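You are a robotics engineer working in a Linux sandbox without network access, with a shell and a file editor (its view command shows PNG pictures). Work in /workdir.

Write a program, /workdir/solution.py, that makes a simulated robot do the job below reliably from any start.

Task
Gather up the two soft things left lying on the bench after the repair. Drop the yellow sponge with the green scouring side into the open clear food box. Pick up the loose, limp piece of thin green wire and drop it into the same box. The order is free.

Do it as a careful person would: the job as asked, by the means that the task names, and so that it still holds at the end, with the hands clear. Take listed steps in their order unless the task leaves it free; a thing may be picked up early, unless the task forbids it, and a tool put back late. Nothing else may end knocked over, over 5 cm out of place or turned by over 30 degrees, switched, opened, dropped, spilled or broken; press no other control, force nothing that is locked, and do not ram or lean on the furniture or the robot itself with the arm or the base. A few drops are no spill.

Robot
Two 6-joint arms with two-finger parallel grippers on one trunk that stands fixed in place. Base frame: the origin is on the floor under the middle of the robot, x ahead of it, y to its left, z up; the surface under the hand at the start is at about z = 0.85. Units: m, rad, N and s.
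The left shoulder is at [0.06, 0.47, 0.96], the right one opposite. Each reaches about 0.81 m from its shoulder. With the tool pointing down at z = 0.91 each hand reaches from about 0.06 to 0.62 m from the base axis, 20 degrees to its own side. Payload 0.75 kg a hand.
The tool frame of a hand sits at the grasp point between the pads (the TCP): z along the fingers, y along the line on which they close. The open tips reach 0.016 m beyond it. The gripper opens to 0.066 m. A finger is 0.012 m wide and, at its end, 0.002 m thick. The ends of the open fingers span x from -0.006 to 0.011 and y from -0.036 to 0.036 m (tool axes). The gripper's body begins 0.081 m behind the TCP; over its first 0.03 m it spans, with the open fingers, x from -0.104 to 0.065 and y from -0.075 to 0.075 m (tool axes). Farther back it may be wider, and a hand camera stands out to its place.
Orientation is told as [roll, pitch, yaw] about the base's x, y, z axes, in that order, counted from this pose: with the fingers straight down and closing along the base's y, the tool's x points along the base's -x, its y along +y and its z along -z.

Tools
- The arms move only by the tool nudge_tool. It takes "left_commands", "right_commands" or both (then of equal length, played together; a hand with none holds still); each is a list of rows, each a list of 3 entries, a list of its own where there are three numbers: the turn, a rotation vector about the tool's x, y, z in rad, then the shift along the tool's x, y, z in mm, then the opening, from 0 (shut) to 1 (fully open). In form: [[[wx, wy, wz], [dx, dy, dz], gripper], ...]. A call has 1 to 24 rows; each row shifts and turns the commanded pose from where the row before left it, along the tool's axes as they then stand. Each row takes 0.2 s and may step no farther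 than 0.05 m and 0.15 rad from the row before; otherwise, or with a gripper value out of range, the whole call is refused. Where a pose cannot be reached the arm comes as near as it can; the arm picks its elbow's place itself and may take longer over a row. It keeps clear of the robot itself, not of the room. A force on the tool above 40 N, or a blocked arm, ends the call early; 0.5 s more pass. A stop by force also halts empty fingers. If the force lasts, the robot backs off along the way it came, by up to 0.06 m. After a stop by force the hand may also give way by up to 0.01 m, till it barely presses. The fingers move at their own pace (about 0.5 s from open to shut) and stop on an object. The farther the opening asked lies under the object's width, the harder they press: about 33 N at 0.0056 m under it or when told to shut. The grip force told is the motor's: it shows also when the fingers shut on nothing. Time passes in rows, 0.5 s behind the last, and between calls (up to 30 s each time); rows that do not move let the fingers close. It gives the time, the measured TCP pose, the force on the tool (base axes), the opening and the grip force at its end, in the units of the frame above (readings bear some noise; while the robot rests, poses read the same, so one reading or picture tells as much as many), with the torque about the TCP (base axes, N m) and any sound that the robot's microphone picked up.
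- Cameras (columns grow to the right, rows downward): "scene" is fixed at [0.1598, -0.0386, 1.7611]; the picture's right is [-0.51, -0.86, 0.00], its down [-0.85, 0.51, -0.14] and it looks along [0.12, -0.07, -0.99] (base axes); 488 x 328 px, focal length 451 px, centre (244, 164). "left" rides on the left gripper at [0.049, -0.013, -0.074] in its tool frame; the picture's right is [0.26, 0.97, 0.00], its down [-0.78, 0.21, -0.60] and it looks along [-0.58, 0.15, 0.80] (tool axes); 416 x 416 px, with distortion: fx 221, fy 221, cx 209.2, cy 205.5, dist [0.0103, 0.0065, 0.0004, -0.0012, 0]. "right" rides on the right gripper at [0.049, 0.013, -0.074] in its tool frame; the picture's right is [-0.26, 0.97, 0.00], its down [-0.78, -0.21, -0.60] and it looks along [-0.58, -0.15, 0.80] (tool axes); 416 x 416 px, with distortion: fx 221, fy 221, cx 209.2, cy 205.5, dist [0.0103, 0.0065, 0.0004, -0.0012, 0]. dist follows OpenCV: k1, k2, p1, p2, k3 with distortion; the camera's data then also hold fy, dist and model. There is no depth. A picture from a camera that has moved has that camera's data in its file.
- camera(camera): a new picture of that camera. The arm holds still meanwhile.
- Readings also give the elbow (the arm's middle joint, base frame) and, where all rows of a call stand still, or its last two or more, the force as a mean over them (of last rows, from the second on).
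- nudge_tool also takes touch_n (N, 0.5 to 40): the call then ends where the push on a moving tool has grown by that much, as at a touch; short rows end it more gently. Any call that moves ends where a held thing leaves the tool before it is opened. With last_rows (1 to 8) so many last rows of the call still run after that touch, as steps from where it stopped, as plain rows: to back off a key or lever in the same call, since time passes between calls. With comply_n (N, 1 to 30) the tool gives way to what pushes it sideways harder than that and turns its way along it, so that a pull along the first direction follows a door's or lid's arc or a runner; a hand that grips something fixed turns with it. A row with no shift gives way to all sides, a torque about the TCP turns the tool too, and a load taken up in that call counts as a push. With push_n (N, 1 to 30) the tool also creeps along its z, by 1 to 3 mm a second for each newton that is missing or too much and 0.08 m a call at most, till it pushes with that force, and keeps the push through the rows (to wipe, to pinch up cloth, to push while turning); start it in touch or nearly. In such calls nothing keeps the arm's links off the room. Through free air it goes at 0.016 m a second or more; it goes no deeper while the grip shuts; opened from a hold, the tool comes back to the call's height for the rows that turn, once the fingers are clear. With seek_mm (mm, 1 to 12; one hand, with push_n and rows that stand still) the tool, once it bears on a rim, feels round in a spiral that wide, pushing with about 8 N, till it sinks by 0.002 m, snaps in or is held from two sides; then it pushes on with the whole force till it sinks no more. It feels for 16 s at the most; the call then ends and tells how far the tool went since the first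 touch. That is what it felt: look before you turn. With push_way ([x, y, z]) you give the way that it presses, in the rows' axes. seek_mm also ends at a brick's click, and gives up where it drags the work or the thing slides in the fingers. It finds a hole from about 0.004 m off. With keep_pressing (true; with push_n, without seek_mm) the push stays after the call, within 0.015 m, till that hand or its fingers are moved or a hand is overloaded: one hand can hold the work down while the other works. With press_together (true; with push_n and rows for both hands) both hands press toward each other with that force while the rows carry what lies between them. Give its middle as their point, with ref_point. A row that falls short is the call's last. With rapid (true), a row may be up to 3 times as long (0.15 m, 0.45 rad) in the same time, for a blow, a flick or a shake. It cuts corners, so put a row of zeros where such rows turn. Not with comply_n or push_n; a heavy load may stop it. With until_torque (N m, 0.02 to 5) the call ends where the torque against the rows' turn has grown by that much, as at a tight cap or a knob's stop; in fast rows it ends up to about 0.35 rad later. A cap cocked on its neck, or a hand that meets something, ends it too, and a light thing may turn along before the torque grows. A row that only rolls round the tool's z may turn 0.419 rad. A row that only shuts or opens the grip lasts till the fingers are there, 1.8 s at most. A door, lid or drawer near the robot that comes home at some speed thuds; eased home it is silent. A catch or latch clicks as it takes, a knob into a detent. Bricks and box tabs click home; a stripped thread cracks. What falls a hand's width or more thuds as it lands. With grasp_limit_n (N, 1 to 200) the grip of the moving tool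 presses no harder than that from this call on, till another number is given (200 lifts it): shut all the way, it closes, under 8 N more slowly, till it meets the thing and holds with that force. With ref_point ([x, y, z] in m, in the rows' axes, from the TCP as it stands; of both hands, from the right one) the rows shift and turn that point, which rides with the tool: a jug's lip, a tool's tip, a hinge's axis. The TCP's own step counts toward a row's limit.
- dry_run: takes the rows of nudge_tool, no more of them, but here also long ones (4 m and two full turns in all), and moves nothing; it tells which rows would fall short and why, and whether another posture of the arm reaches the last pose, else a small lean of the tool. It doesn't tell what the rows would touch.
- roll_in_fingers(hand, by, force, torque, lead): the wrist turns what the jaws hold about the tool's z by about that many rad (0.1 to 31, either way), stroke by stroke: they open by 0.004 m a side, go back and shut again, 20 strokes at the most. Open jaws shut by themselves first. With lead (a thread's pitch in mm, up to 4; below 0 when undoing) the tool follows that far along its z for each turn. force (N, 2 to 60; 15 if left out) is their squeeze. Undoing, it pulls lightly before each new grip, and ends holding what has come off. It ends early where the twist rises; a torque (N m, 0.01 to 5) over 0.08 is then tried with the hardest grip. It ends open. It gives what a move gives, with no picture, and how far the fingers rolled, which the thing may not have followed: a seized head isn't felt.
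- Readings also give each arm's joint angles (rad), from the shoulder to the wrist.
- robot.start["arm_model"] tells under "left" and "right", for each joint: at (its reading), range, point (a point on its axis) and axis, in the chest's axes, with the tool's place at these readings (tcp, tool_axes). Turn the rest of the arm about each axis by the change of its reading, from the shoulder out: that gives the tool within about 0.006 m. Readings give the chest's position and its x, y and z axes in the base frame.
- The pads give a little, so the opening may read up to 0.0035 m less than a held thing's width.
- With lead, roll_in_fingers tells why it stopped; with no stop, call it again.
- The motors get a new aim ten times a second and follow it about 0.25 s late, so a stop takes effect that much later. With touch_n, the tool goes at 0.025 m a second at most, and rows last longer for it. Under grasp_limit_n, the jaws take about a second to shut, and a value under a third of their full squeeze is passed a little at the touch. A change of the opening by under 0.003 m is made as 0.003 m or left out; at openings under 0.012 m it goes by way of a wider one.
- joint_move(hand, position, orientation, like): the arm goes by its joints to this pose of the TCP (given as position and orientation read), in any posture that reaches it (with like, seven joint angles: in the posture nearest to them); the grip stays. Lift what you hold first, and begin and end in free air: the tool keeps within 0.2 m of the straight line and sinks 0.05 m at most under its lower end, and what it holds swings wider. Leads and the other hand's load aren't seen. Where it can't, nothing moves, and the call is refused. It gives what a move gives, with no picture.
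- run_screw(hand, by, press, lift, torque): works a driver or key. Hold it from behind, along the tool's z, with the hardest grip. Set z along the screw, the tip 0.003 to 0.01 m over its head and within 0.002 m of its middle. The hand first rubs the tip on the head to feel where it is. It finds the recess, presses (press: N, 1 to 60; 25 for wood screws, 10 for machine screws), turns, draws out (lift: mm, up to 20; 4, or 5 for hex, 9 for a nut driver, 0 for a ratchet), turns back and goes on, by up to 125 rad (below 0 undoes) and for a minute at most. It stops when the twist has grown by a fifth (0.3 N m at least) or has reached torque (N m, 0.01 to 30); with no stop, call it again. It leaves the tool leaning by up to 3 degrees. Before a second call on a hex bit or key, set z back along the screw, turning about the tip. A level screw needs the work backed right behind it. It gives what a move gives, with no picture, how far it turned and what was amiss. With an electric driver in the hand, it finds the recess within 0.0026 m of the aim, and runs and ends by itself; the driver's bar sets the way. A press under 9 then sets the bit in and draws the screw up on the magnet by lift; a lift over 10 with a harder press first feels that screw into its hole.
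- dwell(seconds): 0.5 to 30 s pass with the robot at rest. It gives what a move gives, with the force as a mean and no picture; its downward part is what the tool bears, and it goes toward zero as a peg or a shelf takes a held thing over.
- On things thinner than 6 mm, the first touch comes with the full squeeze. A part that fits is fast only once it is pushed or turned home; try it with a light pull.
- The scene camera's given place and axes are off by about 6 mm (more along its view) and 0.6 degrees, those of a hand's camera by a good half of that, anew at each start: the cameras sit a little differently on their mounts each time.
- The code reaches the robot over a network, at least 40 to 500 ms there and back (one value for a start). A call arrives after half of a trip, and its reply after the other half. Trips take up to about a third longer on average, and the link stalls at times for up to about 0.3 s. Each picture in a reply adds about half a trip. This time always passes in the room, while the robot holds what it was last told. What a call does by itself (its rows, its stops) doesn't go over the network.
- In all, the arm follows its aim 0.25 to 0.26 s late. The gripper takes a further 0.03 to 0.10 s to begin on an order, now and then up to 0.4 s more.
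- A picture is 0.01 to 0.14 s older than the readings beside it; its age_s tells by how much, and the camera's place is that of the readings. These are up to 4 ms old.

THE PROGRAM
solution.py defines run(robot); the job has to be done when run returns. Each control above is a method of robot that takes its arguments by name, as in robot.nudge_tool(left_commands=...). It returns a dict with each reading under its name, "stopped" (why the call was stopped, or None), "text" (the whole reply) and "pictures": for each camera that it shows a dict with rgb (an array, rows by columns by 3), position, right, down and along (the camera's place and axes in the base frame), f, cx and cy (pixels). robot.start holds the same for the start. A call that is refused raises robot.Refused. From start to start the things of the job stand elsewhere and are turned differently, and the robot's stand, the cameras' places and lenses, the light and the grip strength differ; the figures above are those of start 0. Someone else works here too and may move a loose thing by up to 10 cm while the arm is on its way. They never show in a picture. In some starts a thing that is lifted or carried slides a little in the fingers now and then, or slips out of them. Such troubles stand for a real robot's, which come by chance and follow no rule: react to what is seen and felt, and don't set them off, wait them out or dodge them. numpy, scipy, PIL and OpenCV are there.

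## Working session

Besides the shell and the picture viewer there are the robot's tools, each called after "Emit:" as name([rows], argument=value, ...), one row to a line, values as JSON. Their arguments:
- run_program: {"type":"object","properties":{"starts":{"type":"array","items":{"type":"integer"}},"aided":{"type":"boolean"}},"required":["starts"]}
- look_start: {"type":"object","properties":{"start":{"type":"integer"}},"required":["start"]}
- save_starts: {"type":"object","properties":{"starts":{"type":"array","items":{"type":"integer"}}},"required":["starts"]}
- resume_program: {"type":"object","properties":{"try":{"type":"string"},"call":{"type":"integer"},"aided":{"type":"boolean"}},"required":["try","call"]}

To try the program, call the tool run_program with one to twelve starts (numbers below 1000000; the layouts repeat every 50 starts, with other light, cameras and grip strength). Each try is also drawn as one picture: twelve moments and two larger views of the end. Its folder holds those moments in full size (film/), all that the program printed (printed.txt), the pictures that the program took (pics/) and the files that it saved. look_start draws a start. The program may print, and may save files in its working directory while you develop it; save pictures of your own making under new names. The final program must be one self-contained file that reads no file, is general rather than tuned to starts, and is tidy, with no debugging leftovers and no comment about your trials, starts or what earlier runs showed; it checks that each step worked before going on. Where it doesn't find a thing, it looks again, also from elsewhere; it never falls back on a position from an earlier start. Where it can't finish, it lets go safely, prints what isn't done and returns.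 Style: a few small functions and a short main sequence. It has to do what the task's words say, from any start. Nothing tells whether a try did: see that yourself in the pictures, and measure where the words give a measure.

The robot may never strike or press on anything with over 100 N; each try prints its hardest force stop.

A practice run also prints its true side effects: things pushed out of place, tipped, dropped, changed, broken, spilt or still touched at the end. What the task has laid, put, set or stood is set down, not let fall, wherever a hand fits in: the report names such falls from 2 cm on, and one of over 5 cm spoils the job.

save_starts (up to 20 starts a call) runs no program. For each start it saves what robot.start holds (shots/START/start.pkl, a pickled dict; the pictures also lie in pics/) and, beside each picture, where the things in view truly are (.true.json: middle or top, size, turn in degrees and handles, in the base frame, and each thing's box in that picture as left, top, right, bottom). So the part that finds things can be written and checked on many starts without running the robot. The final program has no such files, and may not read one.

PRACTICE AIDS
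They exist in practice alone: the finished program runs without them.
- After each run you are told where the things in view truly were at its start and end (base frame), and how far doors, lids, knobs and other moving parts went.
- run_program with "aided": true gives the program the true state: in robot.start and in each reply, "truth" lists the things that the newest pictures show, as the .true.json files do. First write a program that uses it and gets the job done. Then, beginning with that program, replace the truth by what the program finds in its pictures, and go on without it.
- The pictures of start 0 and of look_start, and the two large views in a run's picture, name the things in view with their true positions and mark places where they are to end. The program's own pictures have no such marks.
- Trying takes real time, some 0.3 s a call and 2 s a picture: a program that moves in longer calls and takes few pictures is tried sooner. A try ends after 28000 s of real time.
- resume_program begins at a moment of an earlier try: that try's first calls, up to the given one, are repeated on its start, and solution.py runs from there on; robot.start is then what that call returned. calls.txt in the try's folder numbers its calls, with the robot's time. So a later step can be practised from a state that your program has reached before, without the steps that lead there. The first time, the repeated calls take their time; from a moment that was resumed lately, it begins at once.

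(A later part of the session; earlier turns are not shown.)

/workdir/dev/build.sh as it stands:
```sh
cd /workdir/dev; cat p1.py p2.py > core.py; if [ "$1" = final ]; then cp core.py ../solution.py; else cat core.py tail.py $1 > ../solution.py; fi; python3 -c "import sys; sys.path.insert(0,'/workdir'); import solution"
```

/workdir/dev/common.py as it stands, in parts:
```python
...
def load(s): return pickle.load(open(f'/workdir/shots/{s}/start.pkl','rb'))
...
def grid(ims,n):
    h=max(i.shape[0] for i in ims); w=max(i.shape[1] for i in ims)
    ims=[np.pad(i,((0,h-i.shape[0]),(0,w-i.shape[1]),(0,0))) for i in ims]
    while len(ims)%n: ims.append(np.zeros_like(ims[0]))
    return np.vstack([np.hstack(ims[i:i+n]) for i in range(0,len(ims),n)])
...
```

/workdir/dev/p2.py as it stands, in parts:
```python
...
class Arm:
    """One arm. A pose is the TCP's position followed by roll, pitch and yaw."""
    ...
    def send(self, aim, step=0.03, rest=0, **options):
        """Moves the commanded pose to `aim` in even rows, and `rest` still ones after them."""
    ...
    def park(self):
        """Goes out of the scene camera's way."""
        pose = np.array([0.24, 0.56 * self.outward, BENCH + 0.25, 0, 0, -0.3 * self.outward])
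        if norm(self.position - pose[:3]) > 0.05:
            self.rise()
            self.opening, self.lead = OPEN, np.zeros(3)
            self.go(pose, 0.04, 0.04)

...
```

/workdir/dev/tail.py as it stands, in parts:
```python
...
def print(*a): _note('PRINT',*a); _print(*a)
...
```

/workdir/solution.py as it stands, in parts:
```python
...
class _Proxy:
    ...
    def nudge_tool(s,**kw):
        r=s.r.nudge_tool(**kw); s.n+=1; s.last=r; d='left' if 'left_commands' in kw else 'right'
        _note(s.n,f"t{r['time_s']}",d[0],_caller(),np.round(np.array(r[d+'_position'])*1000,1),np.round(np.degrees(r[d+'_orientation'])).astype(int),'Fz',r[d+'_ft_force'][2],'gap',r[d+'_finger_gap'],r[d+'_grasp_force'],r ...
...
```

```bash
cd /workdir; cat dev/p2.py; cat dev/tail.py; cat dev/pics.py; cat dev/common.py
```

```text
# ---------------------------------------------------------------- moving

DOWN = Rotation.from_euler("y", np.pi)
OPEN = 0.066
FINGER_TIP = np.array([0.002, 0.0, 0.016])
TIP_CORNERS = np.array([[0.008, -0.033, 0.016], [0.008, 0.033, 0.016]])
HAND_LENGTH, ARM_LENGTH = 0.2, 0.595
TRAVEL_HEIGHT = BENCH + 0.125


class Setback(Exception):
    """A step did not work; the attempt has to be made anew."""


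class Arm:
    """One arm. A pose is the TCP's position followed by roll, pitch and yaw."""

    def __init__(self, robot, side):
        self.robot, self.side = robot, side
        self.outward = 1 if side == "left" else -1
        self.shoulder = np.array([0.06, 0.47 * self.outward, 0.96])
        self.read(robot.start)
        self.aim, self.lead, self.opening = self.pose, np.zeros(3), OPEN
        self.mount_errors = []

    def read(self, reply):
        self.pose = self.unwound(np.r_[reply[self.side + "_position"], reply[self.side + "_orientation"]])
        self.position, self.rotation = self.pose[:3], rotation_of(self.pose)
        self.gap = reply[self.side + "_finger_gap"]
        self.grip = reply[self.side + "_grasp_force"]

    def unwound(self, pose):
        """The same pose with its yaw within half a turn of the arm's usual bearing."""
        return np.r_[pose[:5], wrap(pose[5] + 0.6 * self.outward) - 0.6 * self.outward]

    def send(self, aim, step=0.03, rest=0, **options):
        """Moves the commanded pose to `aim` in even rows, and `rest` still ones after them."""
        change = aim - self.aim
        count = 1 + int(max(norm(change[:3]) / step, np.abs(change[3:]).sum() / 0.14))
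        poses = [self.aim + change * min(1, k / count) for k in range(count + rest + 1)]
        rows = [[(rotation_of(a).inv() * rotation_of(b)).as_rotvec().tolist(),
                 (1000 * rotation_of(a).inv().apply(b[:3] - a[:3])).tolist(), self.opening / OPEN]
                for a, b in zip(poses, poses[1:])]
        for first in range(0, len(rows), 24):
            reply = self.robot.nudge_tool(**{self.side + "_commands": rows[first:first + 24]}, **options)
            self.read(reply)
            if reply["stopped"]:
                self.aim, self.lead = self.pose, np.zeros(3)
                raise Setback(f"the {self.side} arm was stopped: {reply['stopped']}")
        self.aim = aim

    def go(self, pose, within=0.008, step=0.03):
        """Goes to a pose, leading the command by as much as the soft joints trail it."""
        for _ in range(4):
            self.send(pose + np.r_[self.lead, 0, 0, 0], step)
            miss = pose[:3] - self.position
            if norm(miss[:2]) < within and abs(miss[2]) < max(within, 0.003):
                return
            self.lead = (self.lead + miss).clip(-0.025, 0.025)

    def set_opening(self, opening):
        self.opening = opening
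        self.send(self.aim)

    def rise(self, height=TRAVEL_HEIGHT):
        """Goes straight up to that height, leaning over where the arm gets too short."""
        if self.position[2] < height - 0.01:
            self.lead = np.r_[self.lead[:2], 0.012]
            self.go(self.reach(np.r_[self.position[:2], height], self.pose[5], keep=True)[0], 0.012, 0.02)

    def park(self):
        """Goes out of the scene camera's way."""
        pose = np.array([0.24, 0.56 * self.outward, BENCH + 0.25, 0, 0, -0.3 * self.outward])
        if norm(self.position - pose[:3]) > 0.05:
            self.rise()
            self.opening, self.lead = OPEN, np.zeros(3)
            self.go(pose, 0.04, 0.04)

    def reach(self, point, heading, offset=(0, 0, 0), tilt=LEVEL, keep=False, roll_cost=3):
        """The most upright pose that brings `offset` (tool axes) to `point`, and its cost.

        The fingers close across `heading`; with `keep`, the hand does not turn round for that.
        """
        bearing = np.arctan2(*(point - self.shoulder)[1::-1])
        if keep:
            yaw = self.pose[5] + wrap(heading - self.pose[5], np.pi)
        else:
            yaw = bearing + wrap(heading - bearing, np.pi)
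        rolls, pitches = np.radians(np.mgrid[-50:51, -50:51].reshape(2, -1))
        rotations = Rotation.from_euler("xyz", np.c_[rolls, pitches, yaw + 0 * rolls])
        wrists = point - (rotations * DOWN).apply(np.add(offset, HAND_LENGTH * UP))
        lack = (norm(wrists - self.shoulder) - ARM_LENGTH).clip(0)
        costs = pitches ** 2 + roll_cost * rolls ** 2 + 300 * lack
        best = np.argmin(costs)
        position = point - (rotations[best] * DOWN).apply(offset)
        return self.unwound(np.r_[position, (tilt.inv() * rotations[best]).as_euler("xyz")]), costs[best]

    def look(self):
        """A view of the hand camera, corrected for how the camera sits on its mount."""
        picture = self.robot.camera(camera=self.side)["pictures"][self.side]
        view = View(picture, self.position)
        if self.gap > OPEN - 0.001:
            error = mount_error(view, self.position + self.rotation.apply(TIP_CORNERS))
            if error is not None:
                self.mount_errors.append(self.rotation.inv().apply(error))
        if self.mount_errors:
            view.origin = view.origin + self.rotation.apply(np.median(self.mount_errors, axis=0))
        return view


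def rotation_of(pose):
    return Rotation.from_euler("xyz", pose[3:]) * DOWN


def mount_error(view, corners):
    """How far the camera is from its given place, by the corners of the open fingertips."""
    rays = []
    for corner, other in zip(view.pixels(corners), view.pixels(corners[::-1])):
        column, row = np.round(corner).astype(int) - 20
        window = cv2.resize(view.rgb[row:row + 40, column:column + 40], None, fx=4, fy=4)
        dark = window.mean(-1) < (np.percentile(window, 5) + np.percentile(window, 75)) / 2
        if not 0.05 < dark.mean() < 0.6 or dark[:8].any() or np.percentile(np.ptp(window[dark], axis=-1), 98) > 0.12:
            return None
        pixels = (np.argwhere(dark)[:, ::-1] + 0.5) / 4 - 0.5 + [column, row]
        inward = (other - corner) / norm(other - corner)
        rays.append(view.rays(pixels[np.argmax(pixels @ (inward - [0, 1.2]))])[0])
    across = [np.eye(3) - np.outer(ray, ray) / (ray @ ray) for ray in rays]
    eye = np.linalg.solve(sum(across), sum(a @ corner for a, corner in zip(across, corners)))
    fits = norm(across[0] @ (eye - corners[0])) < 0.0008 and norm(eye - view.origin) < 0.012
    return eye - view.origin if fits else None


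# ---------------------------------------------------------------- picking up

def sponge_corners(sponge):
    corners = np.mgrid[-0.5:1, -0.5:1, -1:1].reshape(3, -1).T * sponge.size
    return turn(sponge.yaw).apply(corners) + sponge.top


def pick_sponge(arm, sponge, box):
    """Grips the sponge across its width; returns its corners in the tool's axes."""
    arm.opening = OPEN
    arm.go(arm.reach(sponge.top, sponge.yaw, (-0.015, 0, 0.11))[0])
    clearance = None
    for _ in range(8):
        expected, sponge = sponge, find_sponge(arm.look())
        if sponge is None or (clearance and norm(sponge.top - expected.top) > 0.02):
            raise Setback("the sponge is not where it was")
        grasp = arm.reach(sponge.top - 0.017 * UP, sponge.yaw, FINGER_TIP, sponge.tilt, True, 100)[0]
        miss = turn(-sponge.yaw).apply(grasp[:3] - arm.position)
        if clearance == 0.012 and abs(miss[1]) < 0.0013 and abs(miss[0]) < 0.006 and abs(grasp[5] - arm.pose[5]) < 0.03:
            break
        clearance = 0.04 if clearance is None else 0.012
        arm.go(grasp + np.r_[(0.017 + clearance) * UP, 0, 0, 0], 0.003 if clearance > 0.02 else 0.001)
    arm.go(grasp, 0.004, 0.01)
    arm.look()
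    held = (sponge.tilt * arm.rotation).inv().apply(sponge_corners(sponge) - arm.position)
    arm.set_opening(sponge.size[1] - 0.015)
    arm.look()
    arm.rise()
    arm.look()
    return held


def wire_grasp(arm, wire, tilt, near=None):
    """A point near the wire's middle (or near `near`) and the wire's direction there."""
    gaps = norm(wire[:, None] - wire)
    distances = gaps.max(1) - gaps.max(1).min() if near is None else norm(wire - near)
    around = wire[gaps[np.argmin(distances)] < 0.01]
    return around.mean(0), direction(around)


def press_on_bench(arm, limit):
    """Sinks in small steps until the hand no longer follows."""
    heights = [arm.position[2]]
    while len(heights) < 3 or heights[-3] - heights[-1] > 0.002 or arm.position[2] - arm.aim[2] < 0.008:
        if arm.aim[2] < limit:
            raise Setback("the fingers did not meet the bench")
        arm.send(arm.aim - np.r_[0.003 * UP, 0, 0, 0])
        heights.append(arm.position[2])


def pick_wire(arm, wire, box):
    """Pinches the wire near its middle; returns points along it in the tool's axes."""
    bench, tilt = box.top[2] - BOX_SIZE[2], box.tilt
    point, heading = wire_grasp(arm, wire, tilt)
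    arm.opening = OPEN
    arm.go(arm.reach(point, heading, (-0.025, 0, 0.12))[0])
    wire = find_wire(arm.look(), bench, tilt)
    if wire is None:
        raise Setback("the wire is not where it was")
    point, heading = wire_grasp(arm, wire, tilt)
    shape = wire - point
    arm.opening = 0.02
    for clearance in (0.045, 0.016, 0.016, 0.016):
        grasp = arm.reach(point, heading, FINGER_TIP, tilt, True, 10)[0]
        arm.go(grasp + np.r_[clearance * UP, 0, 0, 0], 0.002)
        wire, expected = find_wire(arm.look(), bench, tilt), point
        if wire is None:
            raise Setback("the wire is not where it was")
        point, heading = wire_grasp(arm, wire, tilt, expected)
        if norm(point - expected) > 0.02:
            raise Setback("the wire is not where it was")
        tip = arm.position + (tilt * arm.rotation).apply(FINGER_TIP)
        if clearance < 0.02 and abs(turn(-heading).apply(point - tip)[1]) < 0.0025:
            break
    press_on_bench(arm, bench - 0.015)
    arm.look()
    held = FINGER_TIP + (tilt * arm.rotation).inv().apply(shape)
    arm.set_opening(0.0)
    arm.look()
    arm.rise()
    arm.look()
    return held


# ---------------------------------------------------------------- dropping in

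def hand_outline(opening):
    """Points on the fingers' flanks and the gripper's body, in the tool's axes."""
    back = np.linspace(0, 0.097, 25)
    flanks = [np.c_[x + widening * back, side * (opening / 2 + 0.003 + 0.4 * back), 0.016 - back]
              for side in (-1, 1) for x, widening in ((0.011, 0.2), (-0.006, -0.2))]
    body = [[x, y, -0.081] for x in (-0.104, 0, 0.065) for y in (-0.075, 0, 0.075)]
    return np.vstack(flanks + [body])


def drop_poses(arm, box, held, opening):
    """The pose in which the held thing hovers clear over the box, and the one to let it go in."""
    heading = box.yaw + direction(held)
    over, _ = arm.reach(box.top + 0.035 * UP, heading, held.mean(0), box.tilt)
    hand = local(box, over[:3] + (box.tilt * rotation_of(over)).apply(hand_outline(opening)))
    load = local(box, over[:3] + (box.tilt * rotation_of(over)).apply(held))
    over_rim = outside(hand, BOX_SIZE, BOX_CORNER) > -0.006
    sink = min(hand[over_rim, 2].min() - 0.002, np.vstack([hand, load])[:, 2].min() + BOX_SIZE[2] - 0.012)
    low = over - np.r_[sink * UP, 0, 0, 0]
    top = over[2] + 0.02 - np.vstack([hand, load])[:, 2].min()
    if top > over[2]:
        over = arm.reach(box.top + (0.035 + top - over[2]) * UP, heading, held.mean(0), box.tilt)[0]
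    return over, low


def drop_in(arm, box, held, opening):
    over, low = drop_poses(arm, box, held, opening)
    arm.go(over, 0.005, 0.02)
    arm.look()
    arm.go(low, 0.002, 0.01)
    arm.look()
    arm.set_opening(opening)
    arm.look()
    arm.rise()


def inspect(arm, box):
    """Looks into the box from above; returns the view and the box as this hand sees it."""
    arm.rise()
    arm.opening = OPEN
    arm.go(arm.reach(box.top, box.yaw, (-0.025, 0, 0.10), roll_cost=1)[0])
    view = arm.look()
    seen = find_box(view)
    if seen is None:
        raise Setback("the box is not where it was")
    return view, seen


def look_from_above(robot):
    return View(robot.camera(camera="scene")["pictures"]["scene"])


def run(robot):
    arms = [Arm(robot, "left"), Arm(robot, "right")]
    arm = arms[1]
    for find, pick, opening in ((find_wire, pick_wire, 0.012), (find_sponge, pick_sponge, OPEN)):
        for each in arms:
            each.park()
        scene = look_from_above(robot)
        rough, thing = find_box(scene), find(scene)
        _, box = inspect(arm, rough)
        try:
            held = pick(arm, thing, box)
            find_box(look_from_above(robot))
            drop_in(arm, box, held, opening)
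        except Setback as setback:
            print(setback)
        view, box = inspect(arm, box)
        find(view)
    arm.park()
    look_from_above(robot)


# ======================= development harness =======================
import pickle as _pk, sys as _sys, traceback as _tb
_LOG=[]; _TXT=[]; _TR={}
def _note(*a): _TXT.append(' '.join(str(x) for x in a))
def _fmt(o):
    if o is None: return 'None'
    if isinstance(o,Solid): return f"top{np.round(o.top*1000).astype(int)} yaw{np.degrees(o.yaw):.1f} tilt{np.round(np.degrees(o.tilt.as_rotvec()[:2]),1)} h{o.size[2]*1000:.0f} s{o.score:.2f}"
    if isinstance(o,np.ndarray) and o.ndim==2: return f"n{len(o)} mid{np.round(o.mean(0)*1000).astype(int)} span{norm(np.ptp(o,axis=0))*1000:.0f}"
    if isinstance(o,np.ndarray): return str(np.round(o*1000,1))
    return str(o)
def _caller():
    f=_sys._getframe(2); n=[]
    while f and f.f_code.co_name!='run' and f.f_code.co_name!='_run':
        if not f.f_code.co_name.startswith(('_','<')) and f.f_code.co_name not in('send','look'): n.append(f.f_code.co_name)
        f=f.f_back
    return '<'.join(n[:2])
def _truth(r):
    for t in r.get('truth') or []:
        if t['name'] in('sponge','food box','green wire'):
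            k=(tuple(t['centre']),t.get('yaw'),t.get('top_z'),t.get('tilt'))
            if _TR.get(t['name'])!=k: _TR[t['name']]=k; _note('      TRUE',t['name'],*[x for x in k if x is not None])
class _Proxy:
    def __init__(s,r): s.r=r; s.start=r.start; s.Refused=r.Refused; s.n=0; s.last=r.start; _truth(r.start)
    def camera(s,camera):
        r=s.r.camera(camera=camera); s.n+=1
        _LOG.append(dict(n=s.n,who=_caller(),cam=camera,pic=r['pictures'][camera],read={k:v for k,v in s.last.items() if k not in('pictures','text')},truth=r.get('truth')))
        _note(s.n,'PIC',len(_LOG)-1,camera,_caller()); _truth(r); return r
    def nudge_tool(s,**kw):
        r=s.r.nudge_tool(**kw); s.n+=1; s.last=r; d='left' if 'left_commands' in kw else 'right'
        _note(s.n,f"t{r['time_s']}",d[0],_caller(),np.round(np.array(r[d+'_position'])*1000,1),np.round(np.degrees(r[d+'_orientation'])).astype(int),'Fz',r[d+'_ft_force'][2],'gap',r[d+'_finger_gap'],r[d+'_grasp_force'],r['stopped'] or '',{k:v for k,v in r.items() if 'sound' in k or 'short' in k or 'heard' in k} or ''); _truth(r); return r
def _wrap(name):
    f=globals()[name]
    def _g(*a,**k):
        o=f(*a,**k); _note('    ',name,_fmt(o)); return o
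    globals()[name]=_g
for _n in ('find_box','find_sponge','find_wire','mount_error','track_box','is_pinched','wire_is_in','sponge_is_in'):
    if _n in globals(): _wrap(_n)
_print=print
def print(*a): _note('PRINT',*a); _print(*a)
_run=run
def run(robot):
    try: _run(_Proxy(robot))
    except Exception: _note(_tb.format_exc()); _print(_tb.format_exc()[-600:])
    _pk.dump(_LOG,open('log.pkl','wb')); open('notes.txt','w').write('\n'.join(_TXT)+'\n')
import sys; from common import *
run=sys.argv[1]; log=pickle.load(open(glob.glob(f'/workdir/runs/{run}')[0]+'/log.pkl','rb'))
idx=[int(a) for a in sys.argv[2].split(',')] if len(sys.argv)>2 else range(len(log)); k=float(sys.argv[3]) if len(sys.argv)>3 else 0.6
ims=[label(cv2.resize(log[i]['pic']['rgb'],None,fx=k*416/log[i]['pic']['rgb'].shape[1],fy=k*416/log[i]['pic']['rgb'].shape[1],interpolation=cv2.INTER_AREA),f"{i} {log[i]['who'][:12]}") for i in idx]
save('a.png',grid(ims,min(len(ims),int(1500/416/k))))
import pickle, json, numpy as np, cv2, os, glob
def load(s): return pickle.load(open(f'/workdir/shots/{s}/start.pkl','rb'))
def truth(s):
    T={}
    for c in ('scene','right','left'):
        for t in json.load(open(f'/workdir/shots/{s}/pics/000_{c}.true.json'))['things']:
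            T.setdefault(t['name'],t)
    return T
def save(name,rgb): cv2.imwrite('/workdir/view/'+name, np.ascontiguousarray(rgb[...,::-1]))
def grid(ims,n):
    h=max(i.shape[0] for i in ims); w=max(i.shape[1] for i in ims)
    ims=[np.pad(i,((0,h-i.shape[0]),(0,w-i.shape[1]),(0,0))) for i in ims]
    while len(ims)%n: ims.append(np.zeros_like(ims[0]))
    return np.vstack([np.hstack(ims[i:i+n]) for i in range(0,len(ims),n)])
def label(im,t):
    im=np.ascontiguousarray(im).copy(); cv2.putText(im,str(t),(4,16),0,0.55,(255,0,255),2); return im
```

```bash
cd /workdir/runs/005_start4; ls; cut -c1-190 notes.txt | sed -n '40,140p'; sed -n '40,64p' calls.txt | cut -c1-250
```

```text
calls.txt
film
film.png
log.pkl
notes.txt
pics
printed.txt
solution.py
29 PIC 5 right pick_wire
30 t32.1 r set_opening<pick_wire [515.1 -64.4 868.9] [  4 -10  41] Fz 4.6 gap 0.0 17.8  
      TRUE green wire (0.518, -0.071, 0.857) 0.877
31 PIC 6 right pick_wire
32 t34.3 r go<rise [519.4 -67.6 966.1] [  0 -14  41] Fz 4.2 gap 0.0 18.2  
      TRUE green wire (0.519, -0.075, 0.851) 0.852
33 PIC 7 right pick_wire
34 PIC 8 scene look_from_above
     find_box top[468  56 911] yaw150.6 tilt[-0. -0.] h60 s0.91
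35 t38.9 r go<drop_in [459.5  44.6 949.5] [-25  -9 138] Fz 3.7 gap 0.0 17.1  
36 t39.9 r go<drop_in [454.9  49.6 967.7] [-26 -10 138] Fz -7.1 gap 0.0 17.0  
37 t40.6 r go<drop_in [455.2  49.4 959.1] [-26 -10 138] Fz 5.0 gap 0.0 17.4  
38 PIC 9 right drop_in
39 t42.3 r go<drop_in [455.   49.3 910.6] [-26  -9 138] Fz 0.3 gap 0.0 17.5  
40 PIC 10 right drop_in
41 t43.2 r set_opening<drop_in [454.4  50.  910.9] [-26 -10 139] Fz -2.7 gap 0.012 0.0  
      TRUE food box (0.458, 0.056, 0.88) 150.0 0
42 PIC 11 right drop_in
43 t44.5 r go<rise [453.4  52.  988.8] [-26 -11 139] Fz -5.6 gap 0.012 0.1  
44 t45.3 r go<rise [454.7  50.3 952.5] [-24 -11 139] Fz 3.2 gap 0.012 0.1  
45 t46.3 r go<rise [453.7  50.1 997.6] [-26 -11 139] Fz -6.6 gap 0.012 0.1  
46 t47.3 r go<rise [455.4  50.6 949.2] [-24 -11 138] Fz 3.4 gap 0.012 0.1  
47 t48.4 r go<rise [455.8  48.  962.4] [-25  -2 138] Fz -6.8 gap 0.012 0.1  
48 t49.2 r go<rise [ 454.4   49.1 1002.3] [-27  -2 139] Fz -5.6 gap 0.012 0.1  
49 t50.1 r go<rise [455.6  52.5 953.1] [-25  -2 138] Fz 2.9 gap 0.012 0.0  
50 t51.1 r go<rise [455.5  51.8 996.2] [-27  -2 139] Fz -5.7 gap 0.012 0.3  
51 t52.1 r go<inspect [453.9  48.9 996.2] [-26  -3 133] Fz 2.9 gap 0.066 0.1  
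52 t53.0 r go<inspect [450.6  48.2 995.9] [-25  -4 131] Fz 1.2 gap 0.066 0.0  
53 t53.7 r go<inspect [452.7  46.6 996.6] [-25  -4 131] Fz 1.3 gap 0.066 0.0  
54 t54.5 r go<inspect [452.3  45.7 996.1] [-24  -4 130] Fz 0.6 gap 0.066 0.1  
55 t55.3 r go<inspect [448.9  44.1 994.8] [-23  -4 130] Fz -2.6 gap 0.066 0.0  
56 PIC 12 right inspect
     mount_error [0.7 4.1 0.1]
     find_box top[458  61 913] yaw150.6 tilt[-1.3  1.5] h60 s0.74
     find_wire None
57 t56.4 r go<park [448.6  44.1 995. ] [-23  -4 131] Fz -2.6 gap 0.066 0.0  
58 t57.1 r go<park [453.1  39.5 994.7] [-23  -4 130] Fz -5.7 gap 0.066 0.1  
59 t57.9 r go<park [453.1  39.4 995. ] [-23  -4 130] Fz -5.2 gap 0.066 0.0  
60 t58.7 r go<park [453.1  39.  995.4] [-23  -4 130] Fz -5.0 gap 0.066 0.0  
61 PIC 13 scene look_from_above
     find_box top[466  53 910] yaw150.3 tilt[-0.  0.] h60 s0.59
     find_sponge top[ 334 -254  882] yaw169.0 tilt[ 0. -0.] h32 s0.98
62 t62.6 r go<inspect [142.7  39.7 859.9] [-10 -18 107] Fz 3.8 gap 0.0646 0.2  
63 t63.4 r go<inspect [126.5  46.6 859.5] [-10 -18 107] Fz 5.3 gap 0.0655 0.2  
64 t64.1 r go<inspect [125.3  47.  859.1] [-10 -18 107] Fz 5.3 gap 0.0656 0.1  
65 t64.9 r go<inspect [125.1  47.2 859.1] [-10 -18 107] Fz 4.7 gap 0.0656 0.2  
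66 PIC 14 right inspect
     mount_error None
     find_box None
Traceback (most recent call last):
  File "solution.py", line 634, in run
    try: _run(_Proxy(robot))
         ~~~~^^^^^^^^^^^^^^^
  File "solution.py", line 580, in run
    _, box = inspect(arm, rough)
             ~~~~~~~^^^^^^^^^^^^
  File "solution.py", line 564, in inspect
    raise Setback("the box is not where it was")
<run_path>.Setback: the box is not where it was

40 42.4 s camera
41 43.2 s nudge_tool
42 43.2 s camera
43 44.5 s nudge_tool
44 45.3 s nudge_tool
45 46.3 s nudge_tool
46 47.3 s nudge_tool
47 48.4 s nudge_tool
48 49.2 s nudge_tool
49 50.1 s nudge_tool
50 51.1 s nudge_tool
51 52.1 s nudge_tool
52 53.0 s nudge_tool
53 53.7 s nudge_tool
54 54.5 s nudge_tool
55 55.3 s nudge_tool
56 55.4 s camera
57 56.4 s nudge_tool
58 57.1 s nudge_tool
59 57.9 s nudge_tool
60 58.7 s nudge_tool
61 58.7 s camera
62 62.6 s nudge_tool
63 63.4 s nudge_tool
64 64.1 s nudge_tool
```

```bash
cd /workdir; python3 -c "
import pickle,json
s=pickle.load(open('shots/0/start.pkl','rb'))
print(json.dumps(s['arm_model'])[:3000]); print(s.keys())
"; cat dev/geo.py | head -80
```

```text
{"left": {"at": [1.06884, 0.43878, 0.0, 0.82781, 0.00175, 1.88827, 1.06727], "range": [[-3.05433, 3.05433], [-1.81514, 1.22173], [0.0, 0.0], [0.03491, 3.10669], [-3.05433, 3.05433], [-1.8326, 2.19911], [-3.05433, 3.05433]], "point": [[0.06, 0.47, -0.048], [0.06, 0.47, 0.0], [0.06, 0.47, 0.0], [0.1473, 0.311, 0.2463], [0.2391, 0.1438, 0.3062], [0.285, 0.0601, 0.3362], [0.2842, 0.0612, 0.2315]], "axis": [[0.0, 0.0, -1.0], [0.8766, 0.4812, 0.0], [0.0, 0.0, 0.0], [0.8766, 0.4812, 0.0], [-0.459, 0.8364, -0.2996], [0.8769, 0.4807, -0.0017], [0.0078, -0.0107, 0.9999]], "slides": [false, false, false, false, false, false, false], "tcp": [0.2835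, 0.0623, 0.1365], "tool_axes": [[-1.0, 0.0013, 0.007], [0.0014, 0.9999, 0.0107], [-0.007, 0.0107, -0.9999]]}, "right": {"at": [0.65502, -0.09495, 0.0, 1.55352, 0.00192, 1.69227, 0.65293], "range": [[-3.05433, 3.05433], [-1.81514, 1.22173], [0.0, 0.0], [0.03491, 3.10669], [-3.05433, 3.05433], [-1.8326, 2.19911], [-3.05433, 3.05433]], "point": [[0.06, -0.47, -0.0481], [0.06, -0.47, 0.0], [0.06, -0.47, 0.0], [0.0845, -0.4512, 0.3043], [0.2421, -0.3301, 0.3267], [0.3209, -0.2696, 0.3379], [0.32, -0.2701, 0.2331]], "axis": [[0.0, 0.0, 1.0], [-0.6091, 0.7931, 0.0], [0.0, 0.0, 0.0], [-0.6091, 0.7931, 0.0], [0.7881, 0.6053, 0.1119], [-0.6093, 0.7929, 0.0019], [-0.0086, -0.0043, -1.0]], "slides": [false, false, false, false, false, false, false], "tcp": [0.3193, -0.2705, 0.1381], "tool_axes": [[-1.0, -0.0014, 0.0078], [-0.0014, 1.0, -0.0042], [-0.0078, -0.0043, -1.0]]}}
dict_keys(['stopped', 'text', 'time_s', 'left_position', 'left_orientation', 'left_ft_force', 'left_moment', 'left_finger_gap', 'left_grasp_force', 'left_joint angles', 'left_elbow', 'right_position', 'right_orientation', 'right_ft_force', 'right_moment', 'right_finger_gap', 'right_grasp_force', 'right_joint angles', 'right_elbow', 'chest position', 'chest axes', 'pictures', 'arm_model'])
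import numpy as np, cv2
from scipy.spatial.transform import Rotation as Rot
from scipy.optimize import least_squares
class Cam:
    def __init__(s,p):
        s.rgb=p['rgb']; s.o=np.array(p['position'],float); s.A=np.array([p['right'],p['down'],p['along']],float)
        s.K=np.array([[p['f'],0,p['cx']],[0,p.get('fy',p['f']),p['cy']],[0,0,1.]]); s.d=np.array(p.get('dist',np.zeros(5)),float)
    def px(s,P):
        c=(np.asarray(P,float).reshape(-1,3)-s.o)@s.A.T
        return cv2.projectPoints(c,np.zeros(3),np.zeros(3),s.K,s.d)[0].reshape(np.shape(P)[:-1]+(2,))-0.5
    def ray(s,uv):
        n=cv2.undistortPoints(np.asarray(uv,float).reshape(-1,1,2)+0.5,s.K,s.d).reshape(-1,2)
        return np.c_[n,np.ones(len(n))]@s.A
    def plane(s,uv,z):
        r=s.ray(uv); return s.o+r*((z-s.o[2])/r[:,2])[:,None]
def sdf(q,hx,hy,r):
    a=np.abs(q)-[hx-r,hy-r]
    return np.linalg.norm(np.maximum(a,0),axis=-1)+np.minimum(a.max(-1),0)-r
def rot2(a): return np.array([[np.cos(a),-np.sin(a)],[np.sin(a),np.cos(a)]])
```

```bash
cd /workdir; python3 -c "
import pickle,numpy as np
L=pickle.load(open('runs/005_start4/log.pkl','rb'))
for e in L:
    r=e['read']; print(e['n'],e['who'][:14],r['right_position'],r['right_orientation'],r['right_joint angles'],r['left_position'])
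"
cat > /tmp/probe.py <<'EOF'
def run(robot):
    r=robot.nudge_tool(right_commands=[[[0,0,-0.1],[0,0,0],1.0]]*6)
    print({k:v for k,v in r.items() if k not in('pictures',)})
    r=robot.dry_run(right_commands=[[[0,0,-0.6],[0,0,0],1.0]])
    print(r)
EOF
cp solution.py /tmp/sol_backup.py; cp /tmp/probe.py solution.py
```

```text
3 look_from_abov [0.2364, -0.5586, 1.0952] [0.017, -0.007, 0.3] [-0.483, -0.52, 0.0, 1.941, 0.017, 1.73, -0.782] [0.2381, 0.5608, 1.0977]
5 inspect [0.4214, 0.0369, 1.0074] [0.389, -0.047, -0.513] [0.953, 0.771, 0.0, 0.604, -0.003, 1.374, 1.456] [0.2386, 0.5612, 1.0981]
10 pick_wire [0.4907, -0.0883, 0.9911] [-0.009, -0.093, 0.74] [0.728, 0.878, 0.0, 0.408, -0.009, 1.763, -0.014] [0.239, 0.5615, 1.0986]
12 pick_wire [0.5144, -0.066, 0.9147] [0.066, -0.166, 0.749] [0.702, 0.932, 0.0, 0.574, 0.075, 1.477, -0.054] [0.2391, 0.5616, 1.0986]
17 pick_wire [0.5114, -0.0621, 0.8911] [0.072, -0.157, 0.722] [0.71, 0.939, 0.0, 0.637, 0.075, 1.41, -0.026] [0.2392, 0.5617, 1.0986]
29 pick_wire [0.5132, -0.0627, 0.869] [0.072, -0.167, 0.719] [0.709, 0.939, 0.0, 0.712, 0.075, 1.326, -0.03] [0.2394, 0.5618, 1.0986]
31 pick_wire [0.5151, -0.0644, 0.8689] [0.07, -0.169, 0.717] [0.705, 0.939, 0.0, 0.712, 0.073, 1.325, -0.031] [0.2395, 0.5619, 1.0983]
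33 pick_wire [0.5194, -0.0676, 0.9661] [0.007, -0.241, 0.714] [0.717, 0.873, 0.0, 0.52, 0.005, 1.508, 0.003] [0.2395, 0.5619, 1.0982]
34 look_from_abov [0.5194, -0.0676, 0.9661] [0.007, -0.241, 0.714] [0.717, 0.873, 0.0, 0.52, 0.005, 1.508, 0.003] [0.2395, 0.5619, 1.0982]
38 drop_in [0.4552, 0.0494, 0.9591] [-0.45, -0.166, 2.41] [0.881, 0.852, 0.0, 0.641, 0.14, 1.192, -1.513] [0.2396, 0.5619, 1.0982]
40 drop_in [0.455, 0.0493, 0.9106] [-0.452, -0.162, 2.412] [0.881, 0.852, 0.0, 0.805, 0.15, 1.03, -1.541] [0.2396, 0.562, 1.0981]
42 drop_in [0.4544, 0.05, 0.9109] [-0.454, -0.166, 2.419] [0.881, 0.85, 0.0, 0.806, 0.155, 1.028, -1.55] [0.2396, 0.562, 1.0981]
56 inspect [0.4489, 0.0441, 0.9948] [-0.405, -0.066, 2.276] [0.932, 1.002, 0.0, 0.206, -0.031, 1.525, -1.335] [0.2398, 0.562, 1.098]
61 look_from_abov [0.4531, 0.039, 0.9954] [-0.4, -0.067, 2.276] [0.922, 1.0, 0.0, 0.206, -0.024, 1.532, -1.346] [0.2398, 0.562, 1.0979]
66 inspect [0.1251, 0.0472, 0.8591] [-0.171, -0.317, 1.862] [1.459, 0.485, 0.0, 1.616, -0.056, 0.684, -0.339] [0.2398, 0.562, 1.0979]
```

Emit:
resume_program(try="005_start4", call=50)

```text
start 4: the program ran to its end; ended at 53 s after 2 calls; force stops 0; side effects: none; picture: runs/006_start4/film.png
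truly, at the start (base frame, m): sponge middle [0.326, -0.251, 0.866]; food box middle [0.46, 0.059, 0.88], turned 150.0 degrees; green wire middle [0.513, -0.068, 0.851]
truly, at the end (base frame, m): sponge middle [0.326, -0.251, 0.866]; food box middle [0.458, 0.056, 0.88], turned 150.0 degrees; green wire middle [0.519, -0.075, 0.851]; M3 by 10 screw middle [0.563, 0.114, 0.852], turned 40.0 degrees; M3 by 8 screw middle [0.576, 0.132, 0.852], turned -70.0 degrees; front left wheel middle [0.687, -0.002, 0.88], turned to -0.0 degrees (shut 0.0, open 360.0); suspension arm middle [0.714, 0.021, 0.874], turned to -0.0 degrees (shut 0.0, open 7.0); steering knuckle middle [0.768, 0.097, 0.881], turned to 0.0 degrees (shut 0.0, open 16.0); front right wheel middle [0.773, 0.102, 0.88], turned to 0.0 degrees (shut 0.0, open 360.0); rally car chassis middle [0.803, -0.01, 0.911], turned -39.0 degrees; pickup wheel middle [0.743, 0.256, 0.878], turned to -0.0 degrees (shut 0.0, open 360.0); motor fan middle [0.828, -0.06, 0.895], turned to -0.0 degrees (shut 0.0, open 360.0); pickup wheel middle [0.839, 0.13, 0.878], turned to -0.0 degrees (shut 0.0, open 360.0); rally car shell middle [0.752, -0.193, 0.89], turned -27.0 degrees; battery strap middle [0.859, 0.036, 0.881], turned to -0.0 degrees (shut 180.0, open 0.0); battery lead middle [0.866, 0.019, 0.882], turned to -0.0 degrees (shut 0.0, open 30.0)
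truly, parts that move: steering wheel turns from 0 (shut) to 90 (open) degrees: 45 at the start, 45 to 45 on the way, 45 at the end; front left wheel turns from 0 (shut) to 360 (open) degrees: -0 at the start, -0 to -0 on the way, -0 at the end; suspension arm turns from 0 (shut) to 7 (open) degrees: -0 at the start, -0 to -0 on the way, -0 at the end; servo lead turns from 0 (shut) to 50 (open) degrees: -0 at the start, -0 to -0 on the way, -0 at the end; servo lead turns from 0 (shut) to 50 (open) degrees: 0 at the start, 0 to 0 on the way, 0 at the end; steering knuckle turns from 0 (shut) to 16 (open) degrees: 0 at the start, 0 to 0 on the way, 0 at the end; front right wheel turns from 0 (shut) to 360 (open) degrees: 0 at the start, 0 to 0 on the way, 0 at the end; pickup wheel turns from 0 (shut) to 360 (open) degrees: -0 at the start, -0 to -0 on the way, -0 at the end
{'stopped': None, 'text': "time_s: 52.9\nleft_position: [0.2395, 0.562, 1.0982]\nleft_orientation: [-0.017, -0.012, -0.3]\nleft_ft_force: [-1.0, -0.1, 0.6]\nleft_moment: [-0.02, 0.02, 0.03]\nleft_finger_gap: 0.066\nleft_grasp_force: 0.0\nleft_joint angles: [-0.494, -0.508, 0.0, 1.922, 0.019, 1.731, -0.791]\nleft_elbow: [-0.0219, 0.4261, 1.2508]\nright_position: [0.4549, 0.0517, 0.9781]\nright_orientation: [-0.396, 0.215, 2.965]\nright_ft_force: [15.0, 19.4, 3.5]\nright_moment: [-0.15, 0.23, -0.01]\nright_finger_gap: 0.066\nright_grasp_force: 0.0\nright_joint angles: [0.923, 0.918, 0.0, 0.442, 0.0, 1.333, -2.086]\nright_elbow: [0.2259, -0.2511, 1.0951]\nright joints allow a turn about the tool's z of: [5.061, -0.873]\nchest position: [0.0, -0.0, 0.9599]\nchest axes: [[1.0, 0.0, 0.0], [0.0, 1.0, 0.0], [0.0, 0.0, 1.0]]", 'time_s': 52.9, 'left_position': [0.2395, 0.562, 1.0982], 'left_orientation': [-0.017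, -0.012, -0.3], 'left_ft_force': [-1.0, -0.1, 0.6], 'left_moment': [-0.02, 0.02, 0.03], 'left_finger_gap': 0.066, 'left_grasp_force': 0.0, 'left_joint angles': [-0.494, -0.508, 0.0, 1.922, 0.019, 1.731, -0.791], 'left_elbow': [-0.0219, 0.4261, 1.2508], 'right_position': [0.4549, 0.0517, 0.9781], 'right_orientation': [-0.396, 0.215, 2.965], 'right_ft_force': [15.0, 19.4, 3.5], 'right_moment': [-0.15, 0.23, -0.01], 'right_finger_gap': 0.066, 'right_grasp_force': 0.0, 'right_joint angles': [0.923, 0.918, 0.0, 0.442, 0.0, 1.333, -2.086], 'right_elbow': [0.2259, -0.2511, 1.0951], "right joints allow a turn about the tool's z of": [5.061, -0.873], 'chest position': [0.0, -0.0, 0.9599], 'chest axes': [[1.0, 0.0, 0.0], [0.0, 1.0, 0.0], [0.0, 0.0, 1.0]]}
{'stopped': None, 'text': 'every row is in reach', 'every row is in reach': '', 'pictures': {}}
```

```bash
cd /workdir; cat > solution.py <<'EOF'
def show(r):
    print({k:v for k,v in r.items() if k not in('pictures','text') and not k.startswith(('left','chest'))}); print([l for l in r['text'].split('\n') if not l.startswith(('left_','chest','right_'))])
def run(robot):
    show(robot.start)
    show(robot.nudge_tool(right_commands=[[[0,0,0],[0,0,0],1.0]]*3))
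    show(robot.nudge_tool(right_commands=[[[0,0,0],[0,0,-20],1.0]]*3))
    show(robot.dry_run(right_commands=[[[0,0,0],[0,0,-20],1.0]]*3))
    show(robot.nudge_tool(right_commands=[[[0,0,0],[0,0,10],1.0]]*3))
EOF
```

```text
(no output)
```

Emit:
resume_program(try="005_start4", call=57)

```text
start 4: the program ran to its end; ended at 60 s after 4 calls; force stops 0; side effects: none; picture: runs/007_start4/film.png
truly, at the start (base frame, m): sponge middle [0.326, -0.251, 0.866]; food box middle [0.46, 0.059, 0.88], turned 150.0 degrees; green wire middle [0.513, -0.068, 0.851]
truly, at the end (base frame, m): sponge middle [0.326, -0.251, 0.866]; food box middle [0.458, 0.056, 0.88], turned 150.0 degrees; green wire middle [0.519, -0.075, 0.851]; M3 by 10 screw middle [0.563, 0.114, 0.852], turned 40.0 degrees; M3 by 8 screw middle [0.576, 0.132, 0.852], turned -70.0 degrees; front right wheel middle [0.773, 0.102, 0.88], turned to 0.0 degrees (shut 0.0, open 360.0); rally car chassis middle [0.803, -0.01, 0.911], turned -39.0 degrees; pickup wheel middle [0.743, 0.256, 0.878], turned to -0.0 degrees (shut 0.0, open 360.0); pickup wheel middle [0.839, 0.13, 0.878], turned to -0.0 degrees (shut 0.0, open 360.0); used cable tie middle [0.581, 0.713, 0.852], turned -70.0 degrees; battery strap middle [0.859, 0.036, 0.881], turned to -0.0 degrees (shut 180.0, open 0.0)
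truly, parts that move: front right wheel turns from 0 (shut) to 360 (open) degrees: 0 at the start, 0 to 0 on the way, 0 at the end; pickup wheel turns from 0 (shut) to 360 (open) degrees: -0 at the start, -0 to -0 on the way, -0 at the end; pickup wheel turns from 0 (shut) to 360 (open) degrees: -0 at the start, -0 to -0 on the way, -0 at the end; battery strap turns from 180 (shut) to 0 (open) degrees: -0 at the start, -0 to -0 on the way, -0 at the end; battery lead turns from 0 (shut) to 30 (open) degrees: -0 at the start, -0 to -0 on the way, -0 at the end
[-0.0061, -0.0089, -0.9999]], 'slides': [False, False, False, False, False, False, False], 'tcp': [0.2727, -0.099, 0.1368], 'tool_axes': [[-1.0, -0.0021, 0.0054], [-0.0021, 1.0, -0.0089], [-0.0053, -0.0089, -0.9999]]}}}
['time_s: 56.4', 'right hand out of reach, approached as far as the arm can: row 1 (row 1: the arm is stretched; short by 0.04 m and 0.052 rad)', "right joints allow a turn about the tool's z of: [4.363, -1.571]"]
{'stopped': None, 'time_s': 57.5, 'right_position': [0.4484, 0.0444, 0.9953], 'right_orientation': [-0.405, -0.067, 2.278], 'right_ft_force': [0.8, 0.6, -2.6], 'right_mean force': [1.35, 0.83, -2.73], 'right_moment': [0.27, -0.13, 0.04], 'right_finger_gap': 0.066, 'right_grasp_force': 0.1, 'right_joint angles': [0.934, 1.0, 0.0, 0.206, -0.031, 1.525, -1.335], 'right_elbow': [0.229, -0.241, 1.072], "right joints allow a turn about the tool's z of": [4.363, -1.571]}
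['time_s: 57.5', "right joints allow a turn about the tool's z of: [4.363, -1.571]"]
{'stopped': None, 'time_s': 58.8, 'right_position': [0.4343, 0.0267, 1.0381], 'right_orientation': [-0.387, -0.063, 2.275], 'right_ft_force': [3.9, 3.8, -6.5], 'right_moment': [0.29, -0.13, 0.03], 'right_finger_gap': 0.066, 'right_grasp_force': 0.1, 'right_joint angles': [0.935, 0.915, 0.0, 0.218, -0.031, 1.618, -1.335], 'right_elbow': [0.2229, -0.2502, 1.0959], "right joints allow a turn about the tool's z of": [4.363, -1.571]}
['time_s: 58.8', "right joints allow a turn about the tool's z of: [4.363, -1.571]"]
{'stopped': None, 'right hand would fall short': 'row 2 (row 2: the arm is stretched; short by 0.02 m and 0.0 rad; no clear posture reaches the last pose from here; it does with the tool turned by [0.175, -0.192, -0.017] rad about the base axes)'}
['right hand would fall short: row 2 (row 2: the arm is stretched; short by 0.02 m and 0.0 rad; no clear posture reaches the last pose from here; it does with the tool turned by [0.175, -0.192, -0.017] rad about the base axes)']
{'stopped': None, 'time_s': 60.0, 'right_position': [0.4387, 0.033, 1.0411], 'right_orientation': [-0.426, -0.072, 2.278], 'right_ft_force': [-1.5, -2.0, 4.8], 'right_moment': [-0.29, 0.25, 0.05], 'right_finger_gap': 0.066, 'right_grasp_force': 0.0, 'right_joint angles': [0.935, 0.922, 0.0, 0.206, -0.031, 1.583, -1.335], 'right_elbow': [0.2231, -0.249, 1.0941], "right joints allow a turn about the tool's z of": [4.363, -1.571]}
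['time_s: 60.0', "right joints allow a turn about the tool's z of: [4.363, -1.571]"]
```

```bash
cd /workdir/dev; cat > e7.py <<'EOF'

def _run(robot):
    import pickle
    a=Arm(robot.r,'left'); a.park()
    arm=Arm(robot.r,'right'); D=[]
    def S(aim,step=0.03):
        change=aim-arm.aim
        orig=robot.r.nudge_tool
        arm.send(aim,step); D.append((aim.copy(),arm.pose.copy(),np.array(arm.joints)))
    rd=arm.read
    def read(r): rd(r); arm.joints=r['right_joint angles']
    arm.read=read
    rng=np.random.default_rng(0)
    for p,yaw in (([0.36,-0.30,0.96],0.9),([0.50,-0.15,0.95],0.3)):
        pose=np.r_[p,0,0,yaw]; S(pose)
        for k in range(40):
            sc=rng.choice([0.003,0.01,0.025])
            S(pose+np.r_[rng.uniform(-1,1,3)*sc,rng.uniform(-1,1,3)*sc*2])
    pickle.dump((robot.start['arm_model'],D),open('D.pkl','wb'))
EOF
sh build.sh e7.py
```

```text
(no output)
```

Emit:
run_program(starts=[0,53])

```text
start 0: the program ran to its end; ended at 91 s after 83 calls; force stops 0; side effects: none; picture: runs/008_start0/film.png
truly, at the start (base frame, m): sponge middle [0.412, -0.216, 0.866]; food box middle [0.344, -0.074, 0.88], turned -15.0 degrees; green wire middle [0.513, -0.168, 0.851]
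truly, at the end (base frame, m): sponge middle [0.412, -0.216, 0.866]; food box middle [0.344, -0.074, 0.88], turned -15.0 degrees; green wire middle [0.513, -0.168, 0.851]; front left wheel middle [0.687, -0.102, 0.88], turned to -0.0 degrees (shut 0.0, open 360.0); suspension arm middle [0.714, -0.078, 0.874], turned to -0.0 degrees (shut 0.0, open 7.0); servo lead middle [0.721, -0.163, 0.861], turned to -0.0 degrees (shut 0.0, open 50.0); servo lead middle [0.735, -0.155, 0.888], turned to 0.0 degrees (shut 0.0, open 50.0); servo lead middle [0.751, -0.137, 0.891], turned to -0.0 degrees (shut 0.0, open 50.0); gyro gain dial middle [0.764, -0.07, 0.922], turned to 110.0 degrees (shut 0.0, open 220.0); steering knuckle middle [0.768, -0.003, 0.881], turned to 0.0 degrees (shut 0.0, open 16.0); rally car chassis middle [0.803, -0.11, 0.911], turned -39.0 degrees; front right wheel middle [0.773, 0.002, 0.88], turned to 0.0 degrees (shut 0.0, open 360.0); rally car shell middle [0.752, -0.293, 0.89], turned -27.0 degrees; motor fan middle [0.828, -0.16, 0.895], turned to -0.0 degrees (shut 0.0, open 360.0); battery pack middle [0.823, -0.085, 0.871], turned 141.0 degrees; rear left wheel middle [0.826, -0.216, 0.88], turned to -0.0 degrees (shut 0.0, open 360.0)
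truly, parts that move: front left wheel turns from 0 (shut) to 360 (open) degrees: -0 at the start, -0 to -0 on the way, -0 at the end; servo lead turns from 0 (shut) to 50 (open) degrees: -0 at the start, -0 to -0 on the way, -0 at the end; servo lead turns from 0 (shut) to 50 (open) degrees: 0 at the start, 0 to 0 on the way, 0 at the end; suspension arm turns from 0 (shut) to 7 (open) degrees: -0 at the start, -0 to -0 on the way, -0 at the end; steering wheel turns from 0 (shut) to 90 (open) degrees: 45 at the start, 45 to 45 on the way, 45 at the end; suspension arm turns from 0 (shut) to 7 (open) degrees: -0 at the start, -0 to -0 on the way, -0 at the end; steering knuckle turns from 0 (shut) to 16 (open) degrees: 0 at the start, 0 to 0 on the way, 0 at the end; front right wheel turns from 0 (shut) to 360 (open) degrees: 0 at the start, 0 to 0 on the way, 0 at the end

start 53: the program ran to its end; ended at 76 s after 83 calls; force stops 0; side effects: none; picture: runs/008_start53/film.png
truly, at the start (base frame, m): sponge middle [0.478, -0.358, 0.866]; food box middle [0.436, -0.038, 0.88], turned 5.0 degrees; green wire middle [0.513, -0.168, 0.851]; front left wheel middle [0.687, -0.102, 0.88], turned to -0.0 degrees (shut 0.0, open 360.0)
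truly, at the end (base frame, m): sponge middle [0.478, -0.358, 0.866]; food box middle [0.409, 0.013, 0.88], turned 5.0 degrees; green wire middle [0.513, -0.168, 0.851]; front left wheel middle [0.687, -0.102, 0.88], turned to -0.0 degrees (shut 0.0, open 360.0); suspension arm middle [0.714, -0.078, 0.874], turned to -0.0 degrees (shut 0.0, open 7.0); servo lead middle [0.721, -0.163, 0.861], turned to -0.0 degrees (shut 0.0, open 50.0); servo lead middle [0.735, -0.155, 0.888], turned to 0.0 degrees (shut 0.0, open 50.0); servo lead middle [0.751, -0.137, 0.891], turned to -0.0 degrees (shut 0.0, open 50.0); gyro gain dial middle [0.764, -0.07, 0.922], turned to 110.0 degrees (shut 0.0, open 220.0); steering knuckle middle [0.768, -0.003, 0.881], turned to 0.0 degrees (shut 0.0, open 16.0); rally car chassis middle [0.803, -0.11, 0.911], turned -39.0 degrees; front right wheel middle [0.773, 0.002, 0.88], turned to 0.0 degrees (shut 0.0, open 360.0); rally car shell middle [0.752, -0.293, 0.89], turned -27.0 degrees; motor fan middle [0.828, -0.16, 0.895], turned to -0.0 degrees (shut 0.0, open 360.0); battery pack middle [0.823, -0.085, 0.871], turned 141.0 degrees; rear left wheel middle [0.826, -0.216, 0.88], turned to -0.0 degrees (shut 0.0, open 360.0)
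truly, parts that move: front left wheel turns from 0 (shut) to 360 (open) degrees: -0 at the start, -0 to -0 on the way, -0 at the end; throttle slider slides from 0 (shut) to 40 (open) mm: -0 at the start, -0 to -0 on the way, -0 at the end; transmitter power switch slides from 0 (shut) to 12 (open) mm: 0 at the start, 0 to 0 on the way, 0 at the end; servo lead turns from 0 (shut) to 50 (open) degrees: -0 at the start, -0 to -0 on the way, -0 at the end; servo lead turns from 0 (shut) to 50 (open) degrees: 0 at the start, 0 to 0 on the way, 0 at the end; suspension arm turns from 0 (shut) to 7 (open) degrees: -0 at the start, -0 to -0 on the way, -0 at the end; steering wheel turns from 0 (shut) to 90 (open) degrees: 45 at the start, 45 to 45 on the way, 45 at the end; suspension arm turns from 0 (shut) to 7 (open) degrees: -0 at the start, -0 to -0 on the way, -0 at the end
```

```bash
cd /workdir/dev; cat > a7.py <<'EOF'
import pickle,numpy as np,sys
from scipy.spatial.transform import Rotation as R
from scipy.optimize import least_squares
import matplotlib; matplotlib.use('Agg'); import matplotlib.pyplot as plt
DOWN=R.from_euler('y',np.pi)
fig,ax=plt.subplots(2,6,figsize=(16,5.5))
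for row,run in enumerate(('008_start0','008_start53')):
    M,D=pickle.load(open(f'/workdir/runs/{run}/D.pkl','rb')); m=M['right']; J=[0,1,3,4,5,6]
    def fk(q):
        p=np.array(m['tcp']); r=R.from_matrix(np.array(m['tool_axes']).T)
        for j,v in list(zip(J,q))[::-1]:
            t=R.from_rotvec(np.array(m['axis'][j])*(v-m['at'][j])); p=m['point'][j]+t.apply(p-m['point'][j]); r=t*r
        return p+[0,0,0.96],r
    def ik(pose,q0):
        def f(q):
            p,r=fk(q); return np.r_[p-pose[:3],0.3*(r*(R.from_euler('xyz',pose[3:])*DOWN).inv()).as_rotvec()]
        return least_squares(f,q0).x
    Q=np.array([d[2][J] for d in D]); QC=np.array([ik(d[0],d[2][J]) for d in D]); QM=np.array([ik(d[1],d[2][J]) for d in D])
    print('model err',np.abs(QM-Q).max(0))
    lag=(QC-QM)[1:]; dq=np.diff(QM,axis=0)
    for j in range(6):
        ax[row,j].scatter(np.clip(dq[:,j],-.06,.06)*1000,lag[:,j]*1000,c=np.arange(len(dq))>=40,s=10,cmap='coolwarm'); ax[row,j].grid()
plt.tight_layout(); plt.savefig('/workdir/view/a.png',dpi=85)
EOF
python3 a7.py
```

```text
Traceback (most recent call last):
  File "/workdir/dev/a7.py", line 4, in <module>
    import matplotlib; matplotlib.use('Agg'); import matplotlib.pyplot as plt
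    ^^^^^^^^^^^^^^^^^
ModuleNotFoundError: No module named 'matplotlib'
```

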